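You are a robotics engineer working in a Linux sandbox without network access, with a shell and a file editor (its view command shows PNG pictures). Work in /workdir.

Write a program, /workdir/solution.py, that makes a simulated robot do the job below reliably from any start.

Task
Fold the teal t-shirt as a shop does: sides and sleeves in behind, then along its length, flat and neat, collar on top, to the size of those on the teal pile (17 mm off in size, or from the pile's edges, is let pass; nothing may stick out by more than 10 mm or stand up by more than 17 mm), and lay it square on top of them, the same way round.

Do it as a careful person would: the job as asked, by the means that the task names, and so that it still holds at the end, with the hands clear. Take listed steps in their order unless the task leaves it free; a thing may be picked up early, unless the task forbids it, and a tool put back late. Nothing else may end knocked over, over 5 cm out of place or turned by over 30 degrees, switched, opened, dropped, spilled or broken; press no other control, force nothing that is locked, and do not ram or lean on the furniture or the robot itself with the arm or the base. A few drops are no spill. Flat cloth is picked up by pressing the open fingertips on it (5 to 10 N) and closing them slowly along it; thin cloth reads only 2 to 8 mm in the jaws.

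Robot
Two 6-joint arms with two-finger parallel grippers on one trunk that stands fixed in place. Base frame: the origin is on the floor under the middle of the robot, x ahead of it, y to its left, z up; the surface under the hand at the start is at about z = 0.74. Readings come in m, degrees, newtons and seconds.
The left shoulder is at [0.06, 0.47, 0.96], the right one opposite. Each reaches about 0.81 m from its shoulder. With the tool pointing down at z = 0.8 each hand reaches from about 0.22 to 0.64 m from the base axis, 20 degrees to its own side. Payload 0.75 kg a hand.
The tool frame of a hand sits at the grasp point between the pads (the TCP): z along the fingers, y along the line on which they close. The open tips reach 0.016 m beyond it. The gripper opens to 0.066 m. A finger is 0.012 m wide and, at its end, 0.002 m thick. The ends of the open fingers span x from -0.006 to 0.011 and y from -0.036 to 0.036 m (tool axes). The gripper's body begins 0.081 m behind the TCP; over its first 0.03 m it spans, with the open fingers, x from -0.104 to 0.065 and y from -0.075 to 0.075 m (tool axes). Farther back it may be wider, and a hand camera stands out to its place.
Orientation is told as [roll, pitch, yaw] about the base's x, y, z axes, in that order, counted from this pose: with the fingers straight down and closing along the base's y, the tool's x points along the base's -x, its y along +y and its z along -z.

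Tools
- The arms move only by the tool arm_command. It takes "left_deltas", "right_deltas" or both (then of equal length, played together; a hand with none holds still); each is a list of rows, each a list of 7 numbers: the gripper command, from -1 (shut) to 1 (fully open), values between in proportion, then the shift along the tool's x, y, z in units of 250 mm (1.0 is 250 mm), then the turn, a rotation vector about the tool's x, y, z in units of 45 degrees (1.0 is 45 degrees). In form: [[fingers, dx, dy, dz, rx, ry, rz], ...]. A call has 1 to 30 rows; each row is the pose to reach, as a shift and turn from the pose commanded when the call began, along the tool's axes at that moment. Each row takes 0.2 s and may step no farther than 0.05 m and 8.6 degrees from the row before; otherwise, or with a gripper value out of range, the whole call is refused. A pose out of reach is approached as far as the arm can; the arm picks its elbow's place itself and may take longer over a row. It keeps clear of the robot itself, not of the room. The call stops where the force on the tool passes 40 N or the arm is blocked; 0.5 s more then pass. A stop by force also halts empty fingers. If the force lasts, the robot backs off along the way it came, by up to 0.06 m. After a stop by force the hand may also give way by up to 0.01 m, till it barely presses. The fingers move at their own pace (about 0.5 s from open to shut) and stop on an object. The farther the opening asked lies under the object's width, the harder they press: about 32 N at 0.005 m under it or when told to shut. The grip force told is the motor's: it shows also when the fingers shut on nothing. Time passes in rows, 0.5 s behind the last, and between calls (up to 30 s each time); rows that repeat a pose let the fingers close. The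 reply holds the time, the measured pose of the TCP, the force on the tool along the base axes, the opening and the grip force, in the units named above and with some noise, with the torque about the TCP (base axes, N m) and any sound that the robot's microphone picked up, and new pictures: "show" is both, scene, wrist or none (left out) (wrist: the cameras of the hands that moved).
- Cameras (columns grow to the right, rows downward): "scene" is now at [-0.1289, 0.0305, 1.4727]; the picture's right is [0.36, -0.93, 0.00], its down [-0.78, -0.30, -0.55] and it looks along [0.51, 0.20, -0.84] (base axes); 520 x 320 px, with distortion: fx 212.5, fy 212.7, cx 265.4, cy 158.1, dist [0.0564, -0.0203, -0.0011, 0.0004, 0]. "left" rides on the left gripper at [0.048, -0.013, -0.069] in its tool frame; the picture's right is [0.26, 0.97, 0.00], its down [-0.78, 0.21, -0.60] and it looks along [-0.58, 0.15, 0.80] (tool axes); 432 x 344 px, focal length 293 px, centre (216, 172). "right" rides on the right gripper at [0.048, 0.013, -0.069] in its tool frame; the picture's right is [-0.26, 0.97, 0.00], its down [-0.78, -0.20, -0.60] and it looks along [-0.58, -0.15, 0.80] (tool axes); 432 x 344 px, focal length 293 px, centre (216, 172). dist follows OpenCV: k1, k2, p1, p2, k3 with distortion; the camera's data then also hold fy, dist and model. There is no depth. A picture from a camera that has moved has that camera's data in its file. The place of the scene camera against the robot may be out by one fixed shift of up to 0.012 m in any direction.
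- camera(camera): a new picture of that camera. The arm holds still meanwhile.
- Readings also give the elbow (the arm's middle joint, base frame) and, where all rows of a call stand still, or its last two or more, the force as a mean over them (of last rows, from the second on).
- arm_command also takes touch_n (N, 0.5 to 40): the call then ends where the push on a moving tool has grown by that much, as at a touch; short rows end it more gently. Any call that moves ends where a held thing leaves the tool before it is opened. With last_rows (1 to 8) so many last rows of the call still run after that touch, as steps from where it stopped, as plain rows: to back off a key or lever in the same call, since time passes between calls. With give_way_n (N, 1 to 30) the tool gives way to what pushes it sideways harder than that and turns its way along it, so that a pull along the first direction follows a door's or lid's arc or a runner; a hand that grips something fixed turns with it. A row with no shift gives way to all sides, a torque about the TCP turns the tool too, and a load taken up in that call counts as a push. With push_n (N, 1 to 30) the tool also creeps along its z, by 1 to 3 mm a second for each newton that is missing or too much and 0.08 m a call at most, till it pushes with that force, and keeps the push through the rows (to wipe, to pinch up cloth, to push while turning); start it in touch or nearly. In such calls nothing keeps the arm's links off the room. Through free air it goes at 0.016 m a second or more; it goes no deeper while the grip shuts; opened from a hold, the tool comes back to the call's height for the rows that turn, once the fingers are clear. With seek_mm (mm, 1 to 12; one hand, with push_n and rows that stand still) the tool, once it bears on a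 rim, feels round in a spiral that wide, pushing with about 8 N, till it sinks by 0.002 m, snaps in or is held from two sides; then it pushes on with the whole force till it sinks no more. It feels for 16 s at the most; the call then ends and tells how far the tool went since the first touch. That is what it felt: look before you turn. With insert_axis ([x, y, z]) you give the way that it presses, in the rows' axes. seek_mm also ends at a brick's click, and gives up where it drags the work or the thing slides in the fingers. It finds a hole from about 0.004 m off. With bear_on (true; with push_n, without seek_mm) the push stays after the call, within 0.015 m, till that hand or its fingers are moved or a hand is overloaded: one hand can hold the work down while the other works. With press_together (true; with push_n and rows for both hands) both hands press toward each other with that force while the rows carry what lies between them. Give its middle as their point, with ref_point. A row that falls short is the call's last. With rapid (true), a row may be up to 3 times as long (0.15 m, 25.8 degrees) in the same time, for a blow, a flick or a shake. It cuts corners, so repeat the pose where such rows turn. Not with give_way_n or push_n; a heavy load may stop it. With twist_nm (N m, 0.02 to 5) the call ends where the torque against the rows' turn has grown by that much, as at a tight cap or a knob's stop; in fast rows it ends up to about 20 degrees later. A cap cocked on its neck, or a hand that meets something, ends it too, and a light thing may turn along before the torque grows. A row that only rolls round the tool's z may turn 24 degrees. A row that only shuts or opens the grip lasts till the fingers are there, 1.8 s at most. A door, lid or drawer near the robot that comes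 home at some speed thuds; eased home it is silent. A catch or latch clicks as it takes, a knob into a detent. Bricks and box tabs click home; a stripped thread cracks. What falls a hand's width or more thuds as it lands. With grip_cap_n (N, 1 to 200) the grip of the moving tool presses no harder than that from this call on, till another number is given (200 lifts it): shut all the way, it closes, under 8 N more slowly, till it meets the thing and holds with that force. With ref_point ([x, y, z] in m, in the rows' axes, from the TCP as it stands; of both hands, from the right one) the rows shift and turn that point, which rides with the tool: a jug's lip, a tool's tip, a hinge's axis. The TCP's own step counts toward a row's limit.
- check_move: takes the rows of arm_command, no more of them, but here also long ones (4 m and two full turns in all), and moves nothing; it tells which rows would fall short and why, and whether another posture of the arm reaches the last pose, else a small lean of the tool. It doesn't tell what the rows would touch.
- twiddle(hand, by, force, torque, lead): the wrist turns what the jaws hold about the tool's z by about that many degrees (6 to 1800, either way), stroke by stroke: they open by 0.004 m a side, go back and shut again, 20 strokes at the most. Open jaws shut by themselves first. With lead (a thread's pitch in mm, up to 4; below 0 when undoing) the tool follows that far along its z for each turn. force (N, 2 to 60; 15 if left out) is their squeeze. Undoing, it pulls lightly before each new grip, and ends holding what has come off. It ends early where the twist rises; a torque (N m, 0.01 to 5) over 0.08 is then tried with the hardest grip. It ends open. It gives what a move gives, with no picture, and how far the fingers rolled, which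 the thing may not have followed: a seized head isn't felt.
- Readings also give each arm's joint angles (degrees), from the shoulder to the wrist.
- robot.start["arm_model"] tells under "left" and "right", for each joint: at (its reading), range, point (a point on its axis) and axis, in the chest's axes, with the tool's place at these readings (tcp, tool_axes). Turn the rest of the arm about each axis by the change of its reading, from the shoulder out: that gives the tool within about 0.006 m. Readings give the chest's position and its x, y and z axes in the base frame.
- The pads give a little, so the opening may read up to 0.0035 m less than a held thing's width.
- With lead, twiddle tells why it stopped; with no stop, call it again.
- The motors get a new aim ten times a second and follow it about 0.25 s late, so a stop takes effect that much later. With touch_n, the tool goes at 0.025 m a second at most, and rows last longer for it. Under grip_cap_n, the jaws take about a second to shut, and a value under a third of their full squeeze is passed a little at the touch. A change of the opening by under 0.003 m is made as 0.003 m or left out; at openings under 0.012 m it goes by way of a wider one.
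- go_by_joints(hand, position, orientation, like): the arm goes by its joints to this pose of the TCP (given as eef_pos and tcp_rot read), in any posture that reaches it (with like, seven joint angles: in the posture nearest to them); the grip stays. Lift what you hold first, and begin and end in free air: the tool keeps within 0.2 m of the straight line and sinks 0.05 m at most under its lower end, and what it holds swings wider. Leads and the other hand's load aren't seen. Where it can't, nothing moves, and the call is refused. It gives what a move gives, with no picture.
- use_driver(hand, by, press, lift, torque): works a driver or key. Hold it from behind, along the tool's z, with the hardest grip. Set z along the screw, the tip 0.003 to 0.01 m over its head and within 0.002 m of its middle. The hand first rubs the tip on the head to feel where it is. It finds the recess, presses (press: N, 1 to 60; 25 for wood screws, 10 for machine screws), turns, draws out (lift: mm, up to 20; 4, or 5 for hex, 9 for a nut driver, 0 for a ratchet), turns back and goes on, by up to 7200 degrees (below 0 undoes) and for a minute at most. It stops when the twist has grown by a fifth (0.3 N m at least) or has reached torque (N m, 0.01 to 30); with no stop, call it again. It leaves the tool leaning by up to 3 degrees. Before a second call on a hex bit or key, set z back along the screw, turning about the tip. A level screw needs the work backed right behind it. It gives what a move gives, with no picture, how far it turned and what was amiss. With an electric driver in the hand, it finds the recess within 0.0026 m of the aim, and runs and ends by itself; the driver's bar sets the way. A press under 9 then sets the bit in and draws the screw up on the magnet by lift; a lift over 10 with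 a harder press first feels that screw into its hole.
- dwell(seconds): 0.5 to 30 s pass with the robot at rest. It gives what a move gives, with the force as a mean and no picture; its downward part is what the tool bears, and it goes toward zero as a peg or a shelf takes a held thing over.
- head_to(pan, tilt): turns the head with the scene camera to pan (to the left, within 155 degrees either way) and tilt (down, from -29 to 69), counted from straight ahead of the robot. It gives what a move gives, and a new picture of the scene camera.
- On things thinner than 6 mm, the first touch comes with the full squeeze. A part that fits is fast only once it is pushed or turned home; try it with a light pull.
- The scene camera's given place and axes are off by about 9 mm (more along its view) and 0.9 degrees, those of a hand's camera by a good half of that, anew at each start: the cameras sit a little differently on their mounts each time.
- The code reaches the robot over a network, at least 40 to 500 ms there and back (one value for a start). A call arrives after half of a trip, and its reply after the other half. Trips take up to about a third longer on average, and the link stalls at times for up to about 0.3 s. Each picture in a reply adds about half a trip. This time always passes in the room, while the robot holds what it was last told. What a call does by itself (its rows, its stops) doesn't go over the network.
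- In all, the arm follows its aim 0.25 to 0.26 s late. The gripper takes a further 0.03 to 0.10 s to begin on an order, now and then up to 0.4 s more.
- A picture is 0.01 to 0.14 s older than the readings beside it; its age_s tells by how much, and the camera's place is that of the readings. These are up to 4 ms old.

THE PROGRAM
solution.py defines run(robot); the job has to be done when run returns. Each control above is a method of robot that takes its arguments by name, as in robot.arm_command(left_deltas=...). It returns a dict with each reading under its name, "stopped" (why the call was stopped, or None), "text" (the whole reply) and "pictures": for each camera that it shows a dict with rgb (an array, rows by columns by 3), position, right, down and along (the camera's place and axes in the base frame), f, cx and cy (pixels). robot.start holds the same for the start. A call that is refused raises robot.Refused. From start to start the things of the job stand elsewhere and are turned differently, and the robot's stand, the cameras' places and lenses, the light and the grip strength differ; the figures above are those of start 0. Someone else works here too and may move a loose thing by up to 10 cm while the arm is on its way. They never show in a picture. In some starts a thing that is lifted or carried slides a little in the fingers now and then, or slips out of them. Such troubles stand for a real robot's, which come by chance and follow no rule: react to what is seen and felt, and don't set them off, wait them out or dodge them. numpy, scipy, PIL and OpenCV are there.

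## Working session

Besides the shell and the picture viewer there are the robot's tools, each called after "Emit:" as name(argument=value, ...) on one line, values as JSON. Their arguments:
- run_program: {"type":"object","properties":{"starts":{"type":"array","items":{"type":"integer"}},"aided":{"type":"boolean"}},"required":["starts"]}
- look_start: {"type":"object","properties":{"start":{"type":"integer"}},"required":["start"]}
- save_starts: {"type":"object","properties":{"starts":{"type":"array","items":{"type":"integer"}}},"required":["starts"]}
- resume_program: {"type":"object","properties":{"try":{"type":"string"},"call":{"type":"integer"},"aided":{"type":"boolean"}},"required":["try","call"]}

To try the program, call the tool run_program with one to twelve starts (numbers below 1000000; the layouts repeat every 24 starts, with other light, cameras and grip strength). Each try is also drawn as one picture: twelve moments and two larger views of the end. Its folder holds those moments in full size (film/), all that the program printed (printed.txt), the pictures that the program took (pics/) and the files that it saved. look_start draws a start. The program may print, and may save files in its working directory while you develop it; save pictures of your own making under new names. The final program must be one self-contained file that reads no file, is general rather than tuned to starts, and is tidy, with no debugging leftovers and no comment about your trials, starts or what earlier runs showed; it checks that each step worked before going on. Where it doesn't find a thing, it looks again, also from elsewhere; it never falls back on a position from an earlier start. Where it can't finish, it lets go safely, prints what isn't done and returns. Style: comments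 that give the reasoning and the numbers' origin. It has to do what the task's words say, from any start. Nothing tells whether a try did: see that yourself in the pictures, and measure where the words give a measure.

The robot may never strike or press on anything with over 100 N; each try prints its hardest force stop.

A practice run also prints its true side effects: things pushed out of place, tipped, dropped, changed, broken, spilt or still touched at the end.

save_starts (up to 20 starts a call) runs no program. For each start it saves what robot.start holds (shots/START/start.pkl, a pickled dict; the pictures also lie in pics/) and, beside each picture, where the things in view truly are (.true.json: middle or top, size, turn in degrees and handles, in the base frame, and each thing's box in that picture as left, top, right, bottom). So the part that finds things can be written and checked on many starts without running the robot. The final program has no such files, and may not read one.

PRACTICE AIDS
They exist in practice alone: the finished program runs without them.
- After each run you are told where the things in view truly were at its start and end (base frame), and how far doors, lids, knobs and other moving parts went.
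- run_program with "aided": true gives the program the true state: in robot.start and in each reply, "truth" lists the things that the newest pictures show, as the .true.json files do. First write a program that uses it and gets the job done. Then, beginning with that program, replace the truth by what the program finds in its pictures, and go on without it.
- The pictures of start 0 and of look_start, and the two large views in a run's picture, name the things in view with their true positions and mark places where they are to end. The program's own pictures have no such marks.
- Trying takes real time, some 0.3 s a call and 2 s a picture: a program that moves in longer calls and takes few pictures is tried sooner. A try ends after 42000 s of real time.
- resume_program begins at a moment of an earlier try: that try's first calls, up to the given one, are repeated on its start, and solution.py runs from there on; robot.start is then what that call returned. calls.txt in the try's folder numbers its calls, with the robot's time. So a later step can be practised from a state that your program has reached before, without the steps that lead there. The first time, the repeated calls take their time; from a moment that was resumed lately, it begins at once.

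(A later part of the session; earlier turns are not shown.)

```bash
cd /workdir && sed -n 420,790p src/c_job.py
```

```text
        self.carry(hanging(0.52, 0.015, 0.32, 25, 0.045, 0.025, 0.3), hanging(0.29, 0.01, 0.19, 0, 0.072, 0.025, 0.32), step=0.04, show='scene')

    def fold_near_side(self):
        """Lays the side that still hangs from the hands over onto the shirt's back."""
        middle = (self.arms.tip('left') + self.arms.tip('right'))[:2] / 2
        point, normal = edge(self.shirt(), np.array([1.0, 0.0]), middle + [0.22, -0.06], 0.08)
        frame = Frame(point - HALF_BODY * normal, -left_of(normal))
        along = frame.of(middle)[0]
        (fold, hem_fold), cuff, hem = NEAR_FOLD, 0.225, 0.142
        slant = (fold - hem_fold) / 0.22

        def sides(at_cuff, at_hem, lean=0):
            shortened = slant * (at_hem[0] + hem)
            hem_at = np.maximum(frame.at(along + 0.1575 - shortened, at_hem[0]), (NEAREST, -np.inf))
            return {'left': reaching('left', over(frame.at(along - 0.1575, at_cuff[0]), at_cuff[1]), pitched(-90)),
                    'right': reaching('right', over(hem_at, at_hem[1]), leaned(pitched(-80), frame.across, lean))}
        # The hem is first drawn out nearly flat: any slack in it would fold twice.
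        self.carry(sides((-fold - 0.03, cuff - fold - 0.003), (-hem + 0.015, 0.04)),
                   sides((-fold - 0.015, cuff - fold), (-hem_fold - 0.005, hem - hem_fold + 0.012)),
                   sides((-fold + 0.04, 0.8 * (cuff - fold)), (-hem_fold + 0.025, hem - hem_fold), 7),
                   sides((cuff - 2 * fold, 0.016), (hem - 2 * hem_fold, 0.016), 16), step=0.03, show='both')
        self.let_go(left=0.012 * frame.across, right=0.018 * frame.across)

    def press(self, stations, push, step, retrace=False):
        """Presses the fingertips down, slides them through the stations, and lifts them off there or where they began."""
        def raised(station, rise):
            return {h: reaching(h, p.tip + rise * UP, p.axes, gap=p.gap) for h, p in station.items()}
        # Hands come and go at the height of the pile with the shirt on it and 5 cm more.
        high = max(0.09, TABLE + 0.15 - min(p.tip[2] for p in stations[0].values()))
        done = (self.arms.move(raised(stations[0], high), stations[0])
                and self.arms.move(*[stations[0]] * 9, *stations[1:], stations[-1], step=step, push_n=push, show='both'))
        if retrace and done:
            way_out = [*(raised(station, 0.015) for station in stations[-2::-1]), raised(stations[0], high)]
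        else:
            way_out = [raised({h: self.arms.aim[h] for h in stations[0]}, rise) for rise in (0.03, high)]
        self.stand_back(*way_out, hands=tuple(stations[0]))
        return done

    def body_frame(self, outline):
        """The frame of the crosswise shirt, from its far side seam, with the origin at the collar; and its length."""
        hem = farthest(outline, direction(-45))
        point, normal = edge(outline, np.array([1.0, 0.0]), hem + [0, 0.11], 0.09)
        frame = Frame(point - HALF_BODY * normal, -left_of(normal))
        ends = frame.of(outline)[:, 0]
        return Frame(frame.at(ends.min(), 0), frame.along), np.ptp(ends)

    def smooth(self):
        """Pulls out the pleat that hanging leaves at the armpit, and brings the far sleeve within reach."""
        frame, length = self.body_frame(self.shirt())
        goal = Frame(np.array([0.388, 0.36]), direction(-92))

        def pressed(frame, length):
            return {'left': Pose(over(frame.at(0.055, 0.01), 0.014), pitched(-50), 0.0),
                    'right': Pose(over(frame.at(length - 0.06, 0.01), 0.014), pitched(50), 0.0)}
        self.press([pressed(frame, length), pressed(goal, SHIRT_LENGTH + 0.025)], 6, 0.015)

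    def half_folded(self):
        """Whether the shirt lies flat on its face, with a straight fold near the robot and the far sleeve out."""
        outline = self.shirt()
        frame, length = self.body_frame(outline)
        cuff = frame.of(farthest(outline, unit(frame.across - 0.35 * frame.along)))
        fold = frame.rim(outline, -1, np.arange(0.02, 0.41, 0.02))
        return (abs(length - SHIRT_LENGTH) < 0.02 and np.linalg.norm(cuff - (0.105, 0.245)) < 0.035
                and 0.03 < fold.min() and 0.055 < fold[-8:].mean() and fold.max() < 0.115 and printed_area(self.view('scene'), outline, 0.005) < 0.001)

    def fold_first_side(self):
        """Gets from the heap to a shirt that lies crosswise on its face with its near side folded in.

        A shirt that comes to lie badly is hung up anew by its far side, which also turns it over.
        """
        lying = 'heap'
        for _ in range(5):
            try:
                if lying == 'heap':
                    self.attempt(self.spread)
                    self.attempt(self.pinch_open_side, 2)
                else:
                    self.attempt(lambda: self.pinch(self.far_corners()))
                    self.carry({h: reaching(h, self.arms.tip(h) + [-0.03, 0, 0.12], self.arms.aim[h].axes) for h in HANDS})
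                lying = 'heap'
                self.lay_crosswise()
                self.fold_near_side()
                self.smooth()
                lying = 'crosswise'
                if self.half_folded():
                    return
            except Trouble:
                lying = 'heap'
                self.put_down()
        raise Trouble('the shirt does not come to lie flat')

    def near_fold_frame(self):
        outline = self.shirt()
        middle = (outline.min(0) + outline.max(0)) / 2
        point, normal = edge(outline, np.array([-1.0, 0.0]), middle, 0.18)
        return outline, Frame(point, left_of(normal))

    def far_corners(self):
        outline, frame = self.near_fold_frame()
        along, across = frame.along, frame.across
        to_cuff, to_hem = unit(across - 0.35 * along), unit(across + along)
        hem_part = outline[frame.of(outline)[:, 0] > 0.1]
        return {'left': Corner(farthest(outline, to_cuff), to_cuff, -0.006 * to_cuff, to_cuff, heading(along) + 20, roll=3,
                               opening=0.034, thickest=0.0045),
                'right': Corner(farthest(hem_part, to_hem), to_hem, -0.007 * across - 0.014 * along, across, heading(along), roll=2)}

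    def fold_far_side(self):
        """Folds the far side and its sleeve in, so that a strip as wide as the pile is left."""
        self.pinch(self.far_corners())
        _, frame = self.near_fold_frame()
        along, across, yaw = frame.along, frame.across, heading(frame.along)
        (cuff_along, cuff), (hem_along, hem) = (frame.of(self.arms.tip(hand)) for hand in HANDS)
        fold, hem_fold = STRIP
        cuff_end, hem_end = 2 * fold - cuff, 2 * hem_fold - hem
        # Where a fold runs aslant of the shirt, what is folded over it also shifts along the shirt.
        near_slant = (NEAR_FOLD[0] - NEAR_FOLD[1]) / 0.315
        far_slant = (fold - hem_fold - NEAR_FOLD[0] + NEAR_FOLD[1]) / 0.22

        def sides(at_cuff, at_hem, twist, lean):
            return {'left': reaching('left', over(frame.at(cuff_along - near_slant * (cuff - at_cuff[0]), at_cuff[0]), at_cuff[1]),
                                     leaned(pitched(yaw + twist), -across, min(lean, 12))),
                    'right': reaching('right', over(frame.at(hem_along - (near_slant + far_slant) * (hem - at_hem[0]), at_hem[0]), at_hem[1]),
                                      leaned(pitched(yaw + lean / 2), -across, lean))}
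        self.carry(sides((cuff - 0.04, 0.055), (hem - 0.012, 0.035), 15, 0), sides((hem_fold, 0.11), (hem_fold + 0.005, 0.072), 0, 0),
                   sides((cuff_end + 0.07, 0.08), (hem_end + 0.035, 0.058), -5, 8), step=0.035)
        # The hands stop short and go on by what the strip is still too wide: a fold moves half as far as its edge.
        rest, middle = 0.025, np.arange(-0.05, 0.07, 0.02)
        for _ in range(3):
            self.carry(self.against_trail(sides((cuff_end + rest, 0.022), (hem_end + rest, 0.015), -6, 16)), step=0.03, show='both')
            outline = self.shirt(0.008)
            excess = np.median(frame.rim(outline, 1, middle) + frame.rim(outline, -1, middle)) - fold
            if excess < 0.003:
                break
            rest -= min(2 * excess, 0.04)
        self.let_go(left=-0.03 * unit(across + 0.3 * along), right=-0.02 * across)

    def rectangle(self, along, reach, height=0.006):
        """The folded shirt's frame, length and width; along is roughly its long direction."""
        outline = self.shirt(height)
        middle = outline.mean(0)
        (left, left_normal), (right, right_normal) = (edge(outline, side * left_of(along), middle, reach) for side in (1, -1))
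        frame = Frame((left + right) / 2, -left_of(unit(left_normal - right_normal)))
        ends = frame.of(outline)[:, 0]
        return (Frame(frame.at((ends.min() + ends.max()) / 2, 0), frame.along), np.ptp(ends),
                (left - right) @ frame.across)

    def strip(self):
        """The frame and width of the shirt with both sides folded in."""
        frame, length, width = self.rectangle(direction(-90), 0.17)
        if abs(length - SHIRT_LENGTH) > 0.04 or np.ptp(frame.of(self.shirt())[:, 1]) > STRIP[0] + 0.045:
            raise Trouble('the sides do not lie folded in')
        return frame, width

    def fold_length(self):
        """Lays the hem half over the sleeves, so that they stay in when the shirt is turned over."""
        outline = self.shirt()
        frame, width = self.strip()
        # The left hand reaches only the near corner, and only aslant; pitched, it also clears the right one.
        yaw = {hand: heading(frame.along) + 90 - 35 * SIDE[hand] for hand in HANDS}
        pitches, corners = (26, -6), {}
        for hand, pitch in zip(HANDS, pitches):
            aside = -SIDE[hand] * frame.across
            corners[hand] = Corner(farthest(outline, unit(frame.along + aside)), unit(frame.along + aside),
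                                   -0.01 * frame.along - 0.012 * aside, direction(yaw[hand] - 90), yaw[hand], pitch, roll=7)
        places = self.pinch(corners, via=[{h: Pose(over(c.place + [0, 0.1 * SIDE[h]], 0.16), pitched(c.yaw, c.pitch)) for h, c in corners.items()}])
        left, right = (frame.of(self.arms.tip(hand)) for hand in HANDS)
        start, (askew, half) = (left + right) / 2, (right - left) / 2
        bite = np.mean([frame.of(place)[0] for place in places.values()]) - start[0] + 0.019

        def hem(frame, along, height, slope, lean):
            """The grip that is nearer the hem's edge leads in the cloth's own direction, or the strip would hang askew."""
            ahead, up = askew * direction(slope)
            return {h: reaching(h, over(frame.at(along - SIDE[h] * ahead, -SIDE[h] * (half + 0.003)), height - SIDE[h] * up),
                                leaned(pitched(yaw[h], pitch), -SIDE[h] * frame.along, turn))
                    for h, pitch, turn in zip(HANDS, pitches, lean)}
        # The hands share too little room for the whole fold, so they first draw the strip toward them.
        frame = Frame(frame.at(*start), frame.along)
        self.carry(hem(frame, 0.02, 0.1, 50, (8, 0)), step=0.035)
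        self.carry(self.against_trail(hem(frame, frame.origin[1] + 0.195, 0.225, 75, (18, 0))), step=0.035, show='both')
        outline = self.shirt()
        tips = frame.at(frame.of(outline)[:, 0].min(), 0)
        point, normal = edge(outline, -frame.across, tips + 0.1 * frame.along, 0.06)
        collar = Frame(point - normal * width / 2, left_of(normal))
        # The hands stay as far off the strip's middle as they gripped it; the hem falls 3 mm outward.
        collar = collar.moved(collar.of(outline)[:, 0].min(), 0.8 * start[1] - 0.003)
        along = collar.along
        self.carry(hem(collar, HEM_SHORT + bite + 0.17, 0.22, 90, (12, 0)), hem(collar, HEM_SHORT + bite + 0.05, 0.095, 120, (4, 16)), step=0.04, show='both')
        self.carry(self.against_trail(hem(collar, HEM_SHORT + bite, 0.032, 170, (0, 26))), step=0.03, show='both')
        self.let_go(left=-0.03 * along, right=-0.03 * along)

    def slide(self, way, height, push, hands=HANDS, behind=0.0, skew=0, part=0.012):
        """Presses shut fingers on a thing and slides it through the frames of way.

        Two hands stand side by side, this far behind its middle and askew by this angle. They lean
        apart, so pressing brings their tips together; parting them by as much keeps cloth taut.
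        """
        frames = [a.toward(b, share) for a, b in zip(way, way[1:]) for share in np.arange(0, 1, 0.2)] + [way[-1]]
        pair = len(hands) - 1
        stations = []
        for i, frame in enumerate(frames):
            yaw, half = heading(frame.along) + skew, 0.065 + part * min(1, i / 2)
            stations.append({h: reaching(h, over(frame.at(-behind, 0) + pair * SIDE[h] * half * direction(yaw + 90), height),
                                         pitched(yaw), 18 * pair, 0.0) for h in hands})
        return self.press(stations, push, 0.03)

    def make_room(self):
        """Slides the pile aside where it stands in the way of the hem."""
        overlap = pile_corners(self.pile)[:, 1].max() + 0.22
        if overlap > 0:
            goal = Frame(self.pile.origin - [0, overlap + 0.015], self.pile.along)
            self.slide([self.pile, goal], PILE_HEIGHT + 0.012, 10, ('right',))
            self.find_pile(goal.origin)

    def packet(self, along):
        """The frame (toward the crease) and the length of the folded shirt while it lies face down."""
        frame, length, width = self.rectangle(along, 0.08, 0.015)
        if abs(length - PILE_LENGTH) > 0.045 or abs(width - PILE_WIDTH) > 0.045:
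            raise Trouble('the shirt does not lie folded')
        return frame, length

    def stage(self):
        """Turns the folded shirt's collar end toward the robot; it lags the fingers by a twelfth of the turn."""
        shirt = self.packet(direction(-90))[0]
        for _ in range(3):
            lag = shirt.turn_to(STAGE) / 12
            self.slide([shirt, STAGE.moved(0, 0, lag)], 0.03, 4, skew=min(40, 6 * lag))
            shirt = self.packet(STAGE.along)[0]
            if shirt.near(STAGE, 0.03, 10):
                return
        raise Trouble('the folded shirt does not slide')

    def push(self, stroke):
        """The fingertips come down well clear of the pile and glide on the table."""
        poses = [stroke.pusher(0, CLEAR), *map(stroke.pusher, np.linspace(0, stroke.length, 2 + int(stroke.length / 0.04)))]
        self.press([{'right': reaching('right', pose.tip, pose.axes, gap=OPEN)} for pose in poses], 2, 0.015, retrace=True)
        self.find_pile(stroke.end().origin)

    def true_up(self):
        """Pushes the pile's top shirt back where it has slipped off those below it to the left."""
        pieces = self.view('scene').patches(grid_round(self.pile.origin, 0.25, 0.002), 2 / 3 * PILE_HEIGHT)
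        slip = np.median(self.pile.rim(np.vstack([self.pile.origin, *pieces]), -1, (-0.05, 0, 0.05))) - PILE_WIDTH / 2
        # A neat pile reads up to 15 mm; the shirts' round edges make a slip look 15 mm less than it is.
        stroke = Stroke(self.pile, -90, slip + 0.025, 0)
        if slip > 0.022 and stroke.possible(0):
            self.push(stroke)

    def fetch_pile(self):
        """Slides the pile onto the bench: one hand brings it within reach of both, and both turn it."""
        self.track_pile()
        for _ in range(14):
            way = BENCH.origin - self.pile.origin
            if way[1] > 0.03:
                # Short legs: even if the top shirt came along alone, its middle would stay over the others.
                goal = Frame(self.pile.origin + unit(way) * min(np.linalg.norm(way) + 0.01, 0.08), self.pile.along)
                self.slide([self.pile, goal], PILE_HEIGHT + 0.012, 10, ('right',))
            else:
                # The soft arms take up about 7 degrees of a turn.
                goal = BENCH.moved(0, 0, np.clip(2 * self.pile.turn_to(BENCH), -7, 7))
                self.slide([self.pile, goal], PILE_HEIGHT + 0.02, 6, part=0.006)
            self.find_pile(goal.origin)
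            self.true_up()
            if self.pile.near(BENCH, 0.025, 8):
                return
        if not self.pile.near(BENCH, 0.045, 15):
            raise Trouble('the pile does not slide')

    def turn_onto_pile(self):
        """Takes the folded shirt by both ends of its crease, lets it hang and lays it face up on the pile."""
        shirt, length = self.packet(STAGE.along)

        def holding(frame, along, half, height, lean=0):
            yaw = heading(frame.along)
            return {h: reaching(h, over(frame.at(along, half * SIDE[h]), height),
                                leaned(pitched(yaw + (90 - lean / 2) * SIDE[h], -14), -frame.along, lean)) for h in HANDS}
        self.pinch({h: Corner(shirt.at(length / 2 - 0.008, 0.09 * SIDE[h]), unit(SIDE[h] * shirt.across + shirt.along),
                              -0.008 * shirt.along - 0.02 * SIDE[h] * shirt.across, shirt.along, heading(shirt.along) + 90 * SIDE[h],
                              pitch=-14, roll=4, opening=0.045, height=0.015, shape='rounded') for h in HANDS},
                   hover=0.075, via=[holding(shirt, 0.1, 0.1, 0.2)])
        left, right = (self.arms.tip(hand)[:2] for hand in HANDS)
        start, half = Frame((left + right) / 2, -left_of(unit(left - right))), np.linalg.norm(left - right) / 2
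        goal = self.pile.moved(-PILE_LENGTH / 2, 0.6 * shirt.of(start.origin)[1]).moved(*LAY)

        def at(along, height, lean=0):
            return holding(goal, along, half + 0.002, PILE_HEIGHT + height, lean)
        self.carry(holding(start, 0, half, 0.08), holding(start, 0.01, half + 0.002, 0.3), at(0.225, 0.255),
                   at(0.21, 0.21, 4), at(0.16, 0.15, 8), at(0.06, 0.08, 12), step=0.045, show='both')
        self.carry(self.against_trail(at(0, 0.024, 15)), step=0.025, show='both')
        self.let_go(left=-0.02 * goal.along, right=-0.02 * goal.along)

    def from_above(self, height):
        """The frame and the outline of the pile's top shirt, as the right hand sees them from straight above."""
        view = self.look_down(self.pile.moved(0, 0, -90), PILE_HEIGHT)
        self.stand_back(hands=('right',))
        for frame, outline in folded_shirts(view, grid_round(self.pile.origin, 0.18, 0.001), height):
            if frame.near(self.pile, 0.08, 20):
                return frame, outline
        raise Trouble('the pile has no neat shirt on top')

    def lay_on_pile(self):
        # The hand's camera is off by centimetres from this far, but by the same in each look.
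        seen = self.pile.way_to(self.from_above(PILE_HEIGHT)[0])
        self.attempt(self.turn_onto_pile, 2)
        self.pat()
        outline = self.pile.moved(*seen).of(self.from_above(PILE_HEIGHT + 0.013)[1])
        self.laid = self.folded(PILE_HEIGHT + 0.026, self.pile.origin).way_to(self.pile)
        if np.max(np.abs(outline) - (PILE_LENGTH / 2, PILE_WIDTH / 2)) > 0.017:
            raise Trouble('the shirt does not lie square on the pile')

    def pat(self):
        """Presses the air out from under the shirt's thickest places: the sleeves and the crease."""
        def above(place, height):
            return {'right': reaching('right', over(self.pile.at(*place), PILE_HEIGHT + height), pitched(heading(self.pile.along)), gap=OPEN)}
        places = [(along, side * across) for along, across in ((0.075, 0.04), (0.025, -0.04), (-0.035, 0.04), (-0.092, -0.04)) for side in (1, -1)]
        self.arms.move(above(places[0], 0.1))
        for place in places:
            self.arms.move(*(above(place, height) for height in (0.06, 0.008, 0.008, 0.07)), step=0.035)
        self.stand_back(hands=('right',))

    def return_pile(self):
        """Pushes the pile back by its lowest shirt: pressing on top would slide the folded shirt off."""
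        for _ in range(9):
            strokes = way_home(self.pile, self.home)[1]
            if not strokes or self.pile.near(self.home, 0.025, 15):
                break
            self.push(strokes[0])
        if not self.pile.near(self.home, 0.04, 25):
            raise Trouble('the pile is not back in its place')

    def survey(self):
        self.calibrate()
        self.find_pile()
        self.home = self.pile
        self.make_room()

    def give_up(self):
        """Lets go of the shirt and leaves the pile in its place."""
        self.put_down()
        if self.home is not None:
            self.track_pile()
            self.return_pile()


def run(robot):
    job = Job(robot)
    steps = [('finding the pile and the shirt', job.survey),
             ('folding the first side in', job.fold_first_side),
             ('folding the second side in', lambda: job.attempt(job.fold_far_side, 2)),
             ('folding the shirt along its length', lambda: job.attempt(job.fold_length, 2)),
             ('turning the folded shirt', job.stage),
             ('fetching the pile', job.fetch_pile),
             ('laying the shirt square on the pile', job.lay_on_pile),
             ('putting the pile back', job.return_pile)]
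    try:
        while steps:
            steps[0][1]()
            del steps[0]
        print('Done: the shirt lies folded on the pile.')
    except (Trouble, robot.Refused) as trouble:
        print(f'Stopped, since {trouble}. Not done: {", ".join(name for name, _ in steps[:-1] or steps)}.')
        try:
            job.give_up()
        except (Trouble, robot.Refused) as trouble:
            print(f'The pile may not be in its place: {trouble}.')
```

```bash
cd /workdir && cat src/b_vision.py src/z_dev.py exp/p5.py; ls exp tools; nproc
```

```text
# ---------------------------------------------------------------- pictures

class View:
    """A picture with its camera, corrected by a turn and a shift in the camera's own axes."""

    def __init__(self, picture, correction=np.zeros(6)):
        self.picture = picture
        self.rgb = np.asarray(picture['rgb'], np.float32)
        axes = np.column_stack([picture['right'], picture['down'], picture['along']])
        self.eye = np.array(picture['position']) + axes @ correction[3:]
        self.axes = axes @ Rotation.from_rotvec(correction[:3]).as_matrix()

    def pixels(self, points):
        p = self.picture
        local = (points - self.eye) @ self.axes
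        depth = np.maximum(local[..., 2], 1e-3)
        x, y = np.clip(local[..., 0] / depth, -2, 2), np.clip(local[..., 1] / depth, -2, 2)
        k1, k2, p1, p2, k3 = p.get('dist', (0, 0, 0, 0, 0))
        r2 = x * x + y * y
        radial = np.maximum(1 + r2 * (k1 + r2 * (k2 + r2 * k3)), 0.8)
        u = x * radial + 2 * p1 * x * y + p2 * (r2 + 2 * x * x)
        v = y * radial + 2 * p2 * x * y + p1 * (r2 + 2 * y * y)
        return np.stack([u * p['f'] + p['cx'], v * p.get('fy', p['f']) + p['cy']], -1)

    def colours(self, grid, height):
        """The picture laid out on a grid of (x, y) places at this height; black where it ends."""
        points = np.concatenate([grid, np.full(grid.shape[:2] + (1,), TABLE + height)], -1)
        at = self.pixels(points).astype(np.float32)
        return cv2.remap(self.rgb, at[..., 0], at[..., 1], cv2.INTER_LINEAR)

    def patches(self, grid, height, without=None):
        """The outlines of the teal patches on a grid, as (x, y) points, largest first.

        What the solid with the corners `without` covers in the picture is left out.
        """
        cell = grid[1, 0, 0] - grid[0, 0, 0]
        teal = tealness(self.colours(grid, height))
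        if without is not None:
            rays = without - self.eye
            cover = self.eye[:2] + rays[:, :2] * ((TABLE + height - self.eye[2]) / rays[:, 2:])
            cells = np.round((cover - grid[0, 0]) / cell).astype(np.int32)[:, ::-1]
            cv2.fillConvexPoly(teal, cv2.convexHull(np.ascontiguousarray(cells)), -1.0)
        sure = cv2.morphologyEx((teal > 0.07).astype(np.uint8), cv2.MORPH_OPEN, np.ones((3, 3)))
        # The edge lies half way from wood to cloth; the grey robot does too, so only next to sure cloth.
        mask = (cv2.dilate(sure, np.ones((5, 5))) > 0) & (teal > -0.03)
        contours, _ = cv2.findContours(mask.astype(np.uint8), cv2.RETR_EXTERNAL, cv2.CHAIN_APPROX_NONE)
        contours = sorted(contours, key=cv2.contourArea, reverse=True)
        return [grid[c[:, 0, 1], c[:, 0, 0]] for c in contours if cv2.contourArea(c) * cell ** 2 > 1e-4]


def grid_round(centre, reach, cell):
    """Places (x, y) in rows and columns, out to reach on each side of centre."""
    xs, ys = (np.arange(c - r, c + r, cell) for c, r in zip(centre, np.broadcast_to(reach, 2)))
    return np.stack(np.meshgrid(xs, ys, indexing='ij'), -1)


def tealness(rgb):
    """About +0.2 on the cloth, -0.25 on wood and 0 on the robot, in light and in shadow."""
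    return (np.minimum(rgb[..., 1], rgb[..., 2]) - rgb[..., 0]) / (rgb.sum(-1) + 10)


def area(outline):
    return cv2.contourArea(cv2.convexHull(outline.astype(np.float32)))


def farthest(points, way, band=0.002):
    """The middle of the points that lie farthest along a direction."""
    if not len(points):
        raise Trouble('a part of the shirt is not in view')
    along = points @ way
    return points[along >= along.max() - band].mean(0)


def edge(outline, outward, middle, reach):
    """A point on the outline's straight edge and its normal, from the stretch within reach of middle."""
    along = left_of(outward)
    places = (outline - middle) @ along
    rim = [farthest(outline[near], outward, 0.001) for near in
           (np.abs(places - place) < 0.003 for place in np.arange(-reach, reach, 0.005)) if near.any()]
    if len(rim) < 8:
        raise Trouble('an edge of the shirt is not in view')
    x, y = ((np.array(rim) - middle) @ np.column_stack([along, outward])).T
    slope, offset = siegelslopes(y, x)          # by medians first, so a hand before the edge does no harm
    close = np.abs(y - offset - slope * x) <= max(0.005, np.median(np.abs(y - offset - slope * x)))
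    slope, offset = np.polyfit(x[close], y[close], 1)
    return middle + offset * outward, unit(outward - slope * along)


def printed_area(view, outline, height):
    """How much of what lies well within an outline is not teal (m2)."""
    grid = grid_round((outline.min(0) + outline.max(0)) / 2, np.ptp(outline, axis=0) / 2 + 0.01, 0.002)
    inside = np.zeros(grid.shape[:2], np.uint8)
    cv2.fillPoly(inside, [np.ascontiguousarray(np.round((outline - grid[0, 0]) / 0.002).astype(np.int32)[:, ::-1])], 1)
    return np.sum((cv2.erode(inside, np.ones((15, 15))) > 0) & (tealness(view.colours(grid, height)) < 0.04)) * 0.002 ** 2


def white_hills(view, outline, height):
    """The places (4 mm2 each) of each print of white hills, 55 cm2 in size, that lies within an outline."""
    grid = grid_round((outline.min(0) + outline.max(0)) / 2, np.ptp(outline, axis=0) / 2 + 0.05, 0.002)
    inside = np.zeros(grid.shape[:2], np.uint8)
    cells = np.round((outline - grid[0, 0]) / 0.002).astype(np.int32)[:, ::-1]
    cv2.fillConvexPoly(inside, cv2.convexHull(np.ascontiguousarray(cells)), 1)
    rgb = view.colours(grid, height)
    # In blue light the white is twice as bright as the cloth, the wood and the print's yellow.
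    cloth, white = np.percentile(rgb[inside > 0, 2], (50, 97))
    _, labels = cv2.connectedComponents((rgb[..., 2] > (cloth + white) / 2).astype(np.uint8))
    sizes = np.bincount(labels[inside > 0])
    found = [grid[(labels == label) & (tealness(rgb) < 0.09)] for label in np.flatnonzero(sizes > 600) if label]
    return [hills for hills in found if 800 < len(hills) < 2000]


def visible_tip(pose):
    """The last 5 mm of the fingers are too thin for the scene camera; their middle lies at tool x = 2.5 mm."""
    return pose.tip + pose.axes @ np.array([0.0025, 0.0, -0.005])


def fingertip_pixel(view, empty, pose):
    """Where the shut fingers end in a scene picture, or None; empty is that picture without the hands."""
    expected, behind = view.pixels(np.array([visible_tip(pose), pose.tip - 0.03 * pose.axes[:, 2]]))
    pointing = unit(expected - behind)
    offsets = np.stack(np.meshgrid(*[np.arange(-16, 16, 0.2)] * 2), -1)
    at = (expected + offsets).astype(np.float32)
    now, before = (cv2.remap(v.rgb, at[..., 0], at[..., 1], cv2.INTER_LINEAR) for v in (view, empty))
    if np.mean(tealness(before) < -0.05) < 0.9:
        return None
    ratio = now[..., 0] / (before[..., 0] + 1)
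    # Half way from the wood's brightness to the black fingers'.
    dark = ratio < (np.percentile(ratio, 75) + np.percentile(ratio, 3)) / 2
    count, labels, stats, _ = cv2.connectedComponentsWithStats(dark.astype(np.uint8))
    if count < 2 or np.percentile(ratio, 3) > 0.55:
        return None
    end = farthest(offsets[labels == 1 + np.argmax(stats[1:, cv2.CC_STAT_AREA])], pointing, 0.8)
    return expected + end if np.abs(end).max() < 13 else None


def scene_correction(picture, tips, pixels):
    """The camera's turn and shift that bring the fingertips to their pixels.

    The residuals are weighed by what is stated of them: the arms read to about a pixel, and the
    camera is off by about 0.9 degrees and, with its fixed shift, by about 12 mm.
    """
    spread = np.array([math.radians(0.7)] * 3 + [0.009] * 3)

    def residuals(scaled):
        return np.append(View(picture, scaled * spread).pixels(tips) - pixels, scaled)
    return least_squares(residuals, np.zeros(6), loss='soft_l1', f_scale=2.0).x * spread


def wrist_correction(pictures, pose):
    """The hand camera's shift across its view that puts the shut fingertips at their peak in its pictures."""
    # The fingers ride with the camera, so they alone are dark in every picture.
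    bright = cv2.GaussianBlur(np.max([np.asarray(p['rgb'], np.float32).max(-1) for p in pictures], 0), (0, 0), 1.0)
    view = View(pictures[-1])
    peak = pose.tip + 0.0085 * pose.axes[:, 0]      # the corner of the fingers' end that faces the camera
    expected = view.pixels(peak)
    u, v = np.round(expected).astype(int)
    window = bright[v - 60:v + 70, u - 70:u + 70].astype(np.uint8)
    dark = cv2.threshold(window, 0, 1, cv2.THRESH_BINARY_INV | cv2.THRESH_OTSU)[1]
    _, labels, stats, _ = cv2.connectedComponentsWithStats(dark)
    rows, columns = np.nonzero(labels == 1 + np.argmax(stats[1:, cv2.CC_STAT_AREA]))
    found = farthest(np.column_stack([columns + u - 70, rows + v - 60]), np.array([0, -1]), 2)
    depth = (peak - view.eye) @ view.axes[:, 2]
    return np.array([0, 0, 0, *((expected - found) * depth / view.picture['f']), 0])


# ======================= development harness (not part of the final program)
import inspect, pickle, time, os
LOGF = open('log.txt', 'w')
def say(*a): print(*[np.round(x, 4).tolist() if isinstance(x, np.ndarray) else x for x in a], file=LOGF, flush=True)
def things(r):
    t = r.get('truth'); return (t['things'] if isinstance(t, dict) else t) or []
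def true_shirt(r):
    t = [x for x in things(r) if x['name'] == 'teal t-shirt']; return t[0] if t else None
def variant(batch):
    for k in range(100):
        try: os.close(os.open(f'/tmp/variant_{batch}_{k}', os.O_CREAT | os.O_EXCL)); return k
        except FileExistsError: pass
class Tap:
    def __init__(s, robot):
        s.r = robot; s.start = robot.start; s.Refused = robot.Refused; s.t0 = time.time(); s.log = [('start', dict(robot.start), None)]; s.notes = []
    def __getattr__(s, name):
        def call(**kw):
            f = inspect.currentframe().f_back; names = []; arms = None
            while f and f.f_code.co_name not in ('run', 'core_run'):
                if f.f_code.co_name == 'move': arms = f.f_locals.get('self'); rows = f.f_locals['rows']; last = f.f_locals['last']
                elif not f.f_code.co_name.startswith(('<', 'wrapped')): names.append(f.f_code.co_name)
                f = f.f_back
            r = getattr(s.r, name)(**kw)
            hs = [h for h in HANDS if h + '_deltas' in kw]
            tag = '.'.join(names[::-1]) + ('!' if 'push_n' in kw else '') + ' ' + ('both' if len(hs) == 2 else hs[0] if hs else name)
            s.log.append((tag, dict(r), {h: tuple(rows[h][last]) for h in hs} if arms else None))
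            say(f"[{len(s.log)-1}] {tag} t={r.get('time_s')} real={time.time()-s.t0:.0f}", r.get('stopped') or '', [l for l in r['text'].split('\n') if 'reach' in l or 'sound' in l] or '')
            for h in hs:
                R = tool_axes(r[h + '_tcp_rot']); tip = np.array(r[h + '_eef_pos']) + TIP * R[:, 2]
                m = min(slack(h, p.tip, p.axes) for p in rows[h][1:])
                say('    ', h, 'tip', tip, r[h + '_tcp_rot'], 'err', np.round(1000 * (tip - rows[h][last].tip)).astype(int), 'F', r[h + '_contact_force'], 'gap', r[h + '_finger_gap'], f'!!slack {m:.3f}' if m < -0.002 else '', f"!!j7 {r[h+'_joint angles'][6]}" if abs(r[h+'_joint angles'][6])>168 else '')
            t = true_shirt(r)
            if t: say('     shirt', t['own_corners'], t['neck'], t['top_z'])
            return r
        return call
    def save(s): pickle.dump(s.log, open('log.pkl', 'wb'))

import glob
def resumed(robot,run):
    for d in glob.glob(f'/workdir/runs/{run}_start*'):
        if f"t={robot.start['time_s']} " not in open(d+'/log.txt').read(): continue
        for i,(t,r,c) in enumerate(pickle.load(open(d+'/log.pkl','rb'))):
            if r['time_s']==robot.start['time_s'] and np.allclose(r['left_eef_pos'],robot.start['left_eef_pos'],atol=0.0006) and np.allclose(r['right_eef_pos'],robot.start['right_eef_pos'],atol=0.0006):
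                j=Job(robot); j.correction,p=pickle.load(open(d+'/state.pkl','rb')); j.pile=Frame(*p)
                pickle.dump((j.correction,tuple(j.pile)),open('state.pkl','wb'))
                if c: j.arms.aim.update({h:Pose(*p) for h,p in c.items()})
                j.arms.reading=r
                return j,int(d.split('start')[-1]),t
def tell(j,tag=''):
    r=j.arms.reading; T=true_shirt(r); p=[x for x in things(r) if x['name'].startswith('fold') and x['centre'][2]>0.785]
    if T and p:
        f=Frame(np.array(p[0]['centre'][:2]),direction(p[0]['yaw']+90)); c=np.array(T['corners'])
        say('TELL',tag,p[0]['centre'],p[0]['yaw'],np.round(1000*np.c_[f.of(c),c[:,2]-0.802]).astype(int).tolist(),T['top_z'])
def slabs(j,tag):
    S=sorted([x for x in things(j.arms.reading) if x['name'].startswith('fold')],key=lambda x:-x['centre'][2])
    say('SLABS',tag,[(x['centre'][0],x['centre'][1],x['yaw']+90) for x in S])
def scan(j,place,height=0.02,back=True):
    axes = pitched(bearing('right', place) - 150, -37)
    camera = axes @ np.array([0.048, 0.013, -0.069 - TIP]); side=np.append(axes[:2,1],0)
    for k in (-1,1):
        st={'right': Pose(over(place, height + 0.33) - camera+0.04*k*side+0.03*np.append(unit(axes[:2,0]),0)*-1, axes, OPEN)}
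        j.arms.move(st,st,st,show='wrist')
    if back: j.stand_back()
def _spy(name):
    f=getattr(Job,name)
    def wrapped(self,*a,**k):
        r=f(self,*a,**k); say('  >',name,*[x for x in a if isinstance(x,str)],*([a[1].place] if name=='corner_close_up' else []),'->',short(r)); return r
    setattr(Job,name,wrapped)
def short(r):
    if isinstance(r,Frame): return f"F({r.origin[0]:.3f},{r.origin[1]:.3f},{heading(r.along):.1f})"
    if isinstance(r,tuple): return ' '.join(short(x) for x in r)
    return str(np.round(r,4)) if isinstance(r,(float,np.ndarray)) else str(r)
for n in ('corner_close_up','rectangle','body_frame','folded','half_folded'): _spy(n)
def _mishap(self,*a): Exception.__init__(self,*a); say('MISHAP',inspect.currentframe().f_back.f_code.co_name,*a)
Trouble.__init__=_mishap
def _after(name,g):
    f=getattr(Job,name)
    def wrapped(self,*a,**k):
        r=f(self,*a,**k); g(self); return r
    setattr(Job,name,wrapped)
def _keep(j): pickle.dump((j.correction,tuple(j.pile)),open('state.pkl','wb')); pickle.dump(tuple(j.home),open('home.pkl','wb')); say('HOME',short(j.home)); slabs(j,'start')
_after('survey',_keep)
_after('fetch_pile',lambda j:slabs(j,'fetched'))
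_after('turn_onto_pile',lambda j:tell(j,'laid'))
_after('pat',lambda j:tell(j,'patted'))
_after('return_pile',lambda j:(slabs(j,'home'),tell(j,'end')))
_way=way_home
def way_home(pile,home,most=4,margin=0.0,bound=np.inf):
    r=_way(pile,home,most,margin,bound)
    if not margin: say('PLAN',short(pile),round(r[0],3),[(s.side,round(s.length,3),round(s.bend*s.length),short(s.end())) for s in r[1]])
    return r
whole=run
def run(robot):
    t=Tap(robot)
    try: job(t)
    except Trouble as e: say('TROUBLE',e); print('TROUBLE',e)
    finally: t.save()
def _peek(f,h):
    def g(j): j.look_down(f,h); j.stand_back()
    return g
_after('fold_far_side',_peek(Frame(np.array([0.37,0.12]),direction(0)),0.0))
_after('stage',_peek(STAGE,0.02))
def job(robot):
    say('variant 0'); whole(robot)
exp:
c1.py
c2.py
e1.py
e2.py
e3.py
e4.py
e5.py
e6.py
e7.py
e8.py
e9.py
f1.py
f2.py
f3.py
f4.py
g1.py
g2.py
h1.py
h2.py
h3.py
h4.py
k1.py
k2.py
k3.py
lib0.py
lib1.py
lib2.py
m1.py
n1.py
n2.py
n3.py
n4.py
n5.py
p1.py
p2.py
p3.py
p4.py
p5.py
p6.py
p7.py
params.txt
q1.py
q2.py
q3.py
q4.py
q5.py
r1.py
r2.py
s1.py
t1.py
t2.py
t3.py
u1.py

tools:
core.py
crop.py
cuffs.py
dry.py
dry2.py
dry3.py
dry4.py
dry5.py
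dry6.py
dry7.py
dry8.py
lg.sh
miss.py
mont.py
pics.py
pilefit.py
pinches.py
seq.py
snaps.py
stereo.py
t1.py
t2.py
t3.py
t4.py
t5.py
t6.py
t7.py
t8.py
t9.py
top.py
u1.py
u2.py
u3.py
u4.py
v1.py
vw.py
w1.py
w2.py
x1.py
x2.py
x3.py
x4.py
x5.py
y1.py
y2.py
y3.py
y4.py
y5.py
y6.py
y7.py
z1.py
z2.py
z3.py
z4.py
z5.py
z6.py
z7.py
zoom.py
2
```

```bash
cd /workdir && cp -r src src_old86 && cat tools/dry8.py && ls shots && grep -h "HOME" runs/08[4-6]*/log.txt | sort | uniq | head -40
```

```text
import sys; sys.path.insert(0,'tools')
src=open('tools/dry.py').read()
exec(src[:src.index('def go(')].replace("len(sys.argv)>2","False").replace("exec(re.match(r'P=.*'","(lambda *a:0)(re.match(r''").replace("open(f'exp/{sys.argv[1]}.py').read()","''"))
(nf,nh),(w,wh)=NEAR_FOLD,STRIP
HALF=[(0,0.05),(0.03,0.16),(0.095,0.245),(0.17,0.2),(0.15,0.1625),(0.44,0.1625),(0.44,-nh+0.01),(0.02,-nf+0.01),(0,-0.05)]
STR=[(0,0.05),(0.02,w/2),(0.22,w/2),(0.43,wh/2),(0.43,-wh/2),(0.22,-w/2),(0.02,-w/2),(0,-0.05)]
PKG=[(0,0.05),(0.02,w/2+0.008),(0.225,w/2+0.008),(0.225,-w/2-0.008),(0.02,-w/2-0.008),(0,-0.05)]
M=Mock(); M.v=True
for home in (Frame(np.array([0.35,-0.5]),direction(20)),Frame(np.array([0.58,-0.6]),direction(-33)),Frame(np.array([0.58,-0.63]),direction(33)),Frame(np.array([0.33,-0.6]),direction(33)),Frame(np.array([0.33,-0.4]),direction(-33)),Frame(np.array([0.475,-0.495]),direction(-30))):
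    j=Job(M); j.pile=j.home=home; j.stand_back(); j.corner_close_up=lambda h,c:c.place
    out=[None]; pile=[home]; j.shirt=lambda *a:out[0]; j.folded=lambda *a:pile[0]
    j.arms.move({'left': reaching('left', over((0.31, 0.03), 0.24), pitched(-66), 25,0.003),'right': reaching('right', over((0.56, -0.14), 0.18), pitched(0), 25,0.003)}); j.lay_crosswise(); j.stand_back()
    out[0]=poly(Frame(np.array([0.4,0.17]),direction(-88)),HALF); j.smooth()
    out[0]=poly(Frame(np.array([0.365,0.35]),direction(-90)),HALF); j.fold_far_side()
    out[0]=poly(Frame(np.array([0.365,0.345]),direction(-90)),STR)
    carry=j.carry
    def c2(*a,**k): carry(*a,**k); out[0]=poly(Frame(np.array([0.365,0.1]),direction(-90)),PKG)
    j.carry=c2; j.fold_length(); j.carry=carry
    def slide(way,h,*a,**k):
        if h<0.05: out[0]=poly(Frame(STAGE.at(-0.112,0),STAGE.along),PKG)
        else: pile[0]=way[-1] if len(a)>1 else BENCH
        return Job.slide(j,way,h,*a,**k)
    def true_up():
        s=Stroke(j.pile,-90,0.06,0); print(np.round(j.pile.origin,2),s.possible(0),end=' '); j.push(s)
    j.true_up=true_up
    j.slide=slide; j.stage(); j.fetch_pile(); print(); j.look_down(BENCH.moved(0,0,-90),0.062); j.stand_back(); j.turn_onto_pile(); j.pat()
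    def fp(near):
        fr=inspect.currentframe().f_back; j.pile=fr.f_locals["stroke"].end()
    j.find_pile=fp; j.return_pile()
    M.v=False
for t,w in M.worst.items(): print(f'{t:50s}',{k:round(float(v),3) for k,v in w.items()})
0
1
10
11
12
13
14
15
16
17
18
19
2
3
4
5
6
7
8
9
HOME F(0.315,-0.501,19.1)
HOME F(0.354,-0.387,8.2)
HOME F(0.357,-0.589,-27.3)
HOME F(0.396,-0.652,13.3)
HOME F(0.398,-0.420,-29.6)
HOME F(0.421,-0.450,-25.5)
HOME F(0.425,-0.534,-0.3)
HOME F(0.425,-0.649,-22.9)
HOME F(0.426,-0.534,0.3)
HOME F(0.432,-0.397,17.7)
HOME F(0.433,-0.399,17.7)
HOME F(0.446,-0.528,16.6)
HOME F(0.450,-0.396,-3.3)
HOME F(0.461,-0.549,-32.6)
HOME F(0.463,-0.547,-32.1)
HOME F(0.474,-0.402,32.7)
HOME F(0.478,-0.500,-29.8)
HOME F(0.480,-0.469,-11.0)
HOME F(0.503,-0.493,-1.1)
HOME F(0.506,-0.577,5.5)
HOME F(0.510,-0.572,5.3)
HOME F(0.544,-0.596,-29.7)
HOME F(0.552,-0.537,12.3)
HOME F(0.579,-0.625,-21.8)
```

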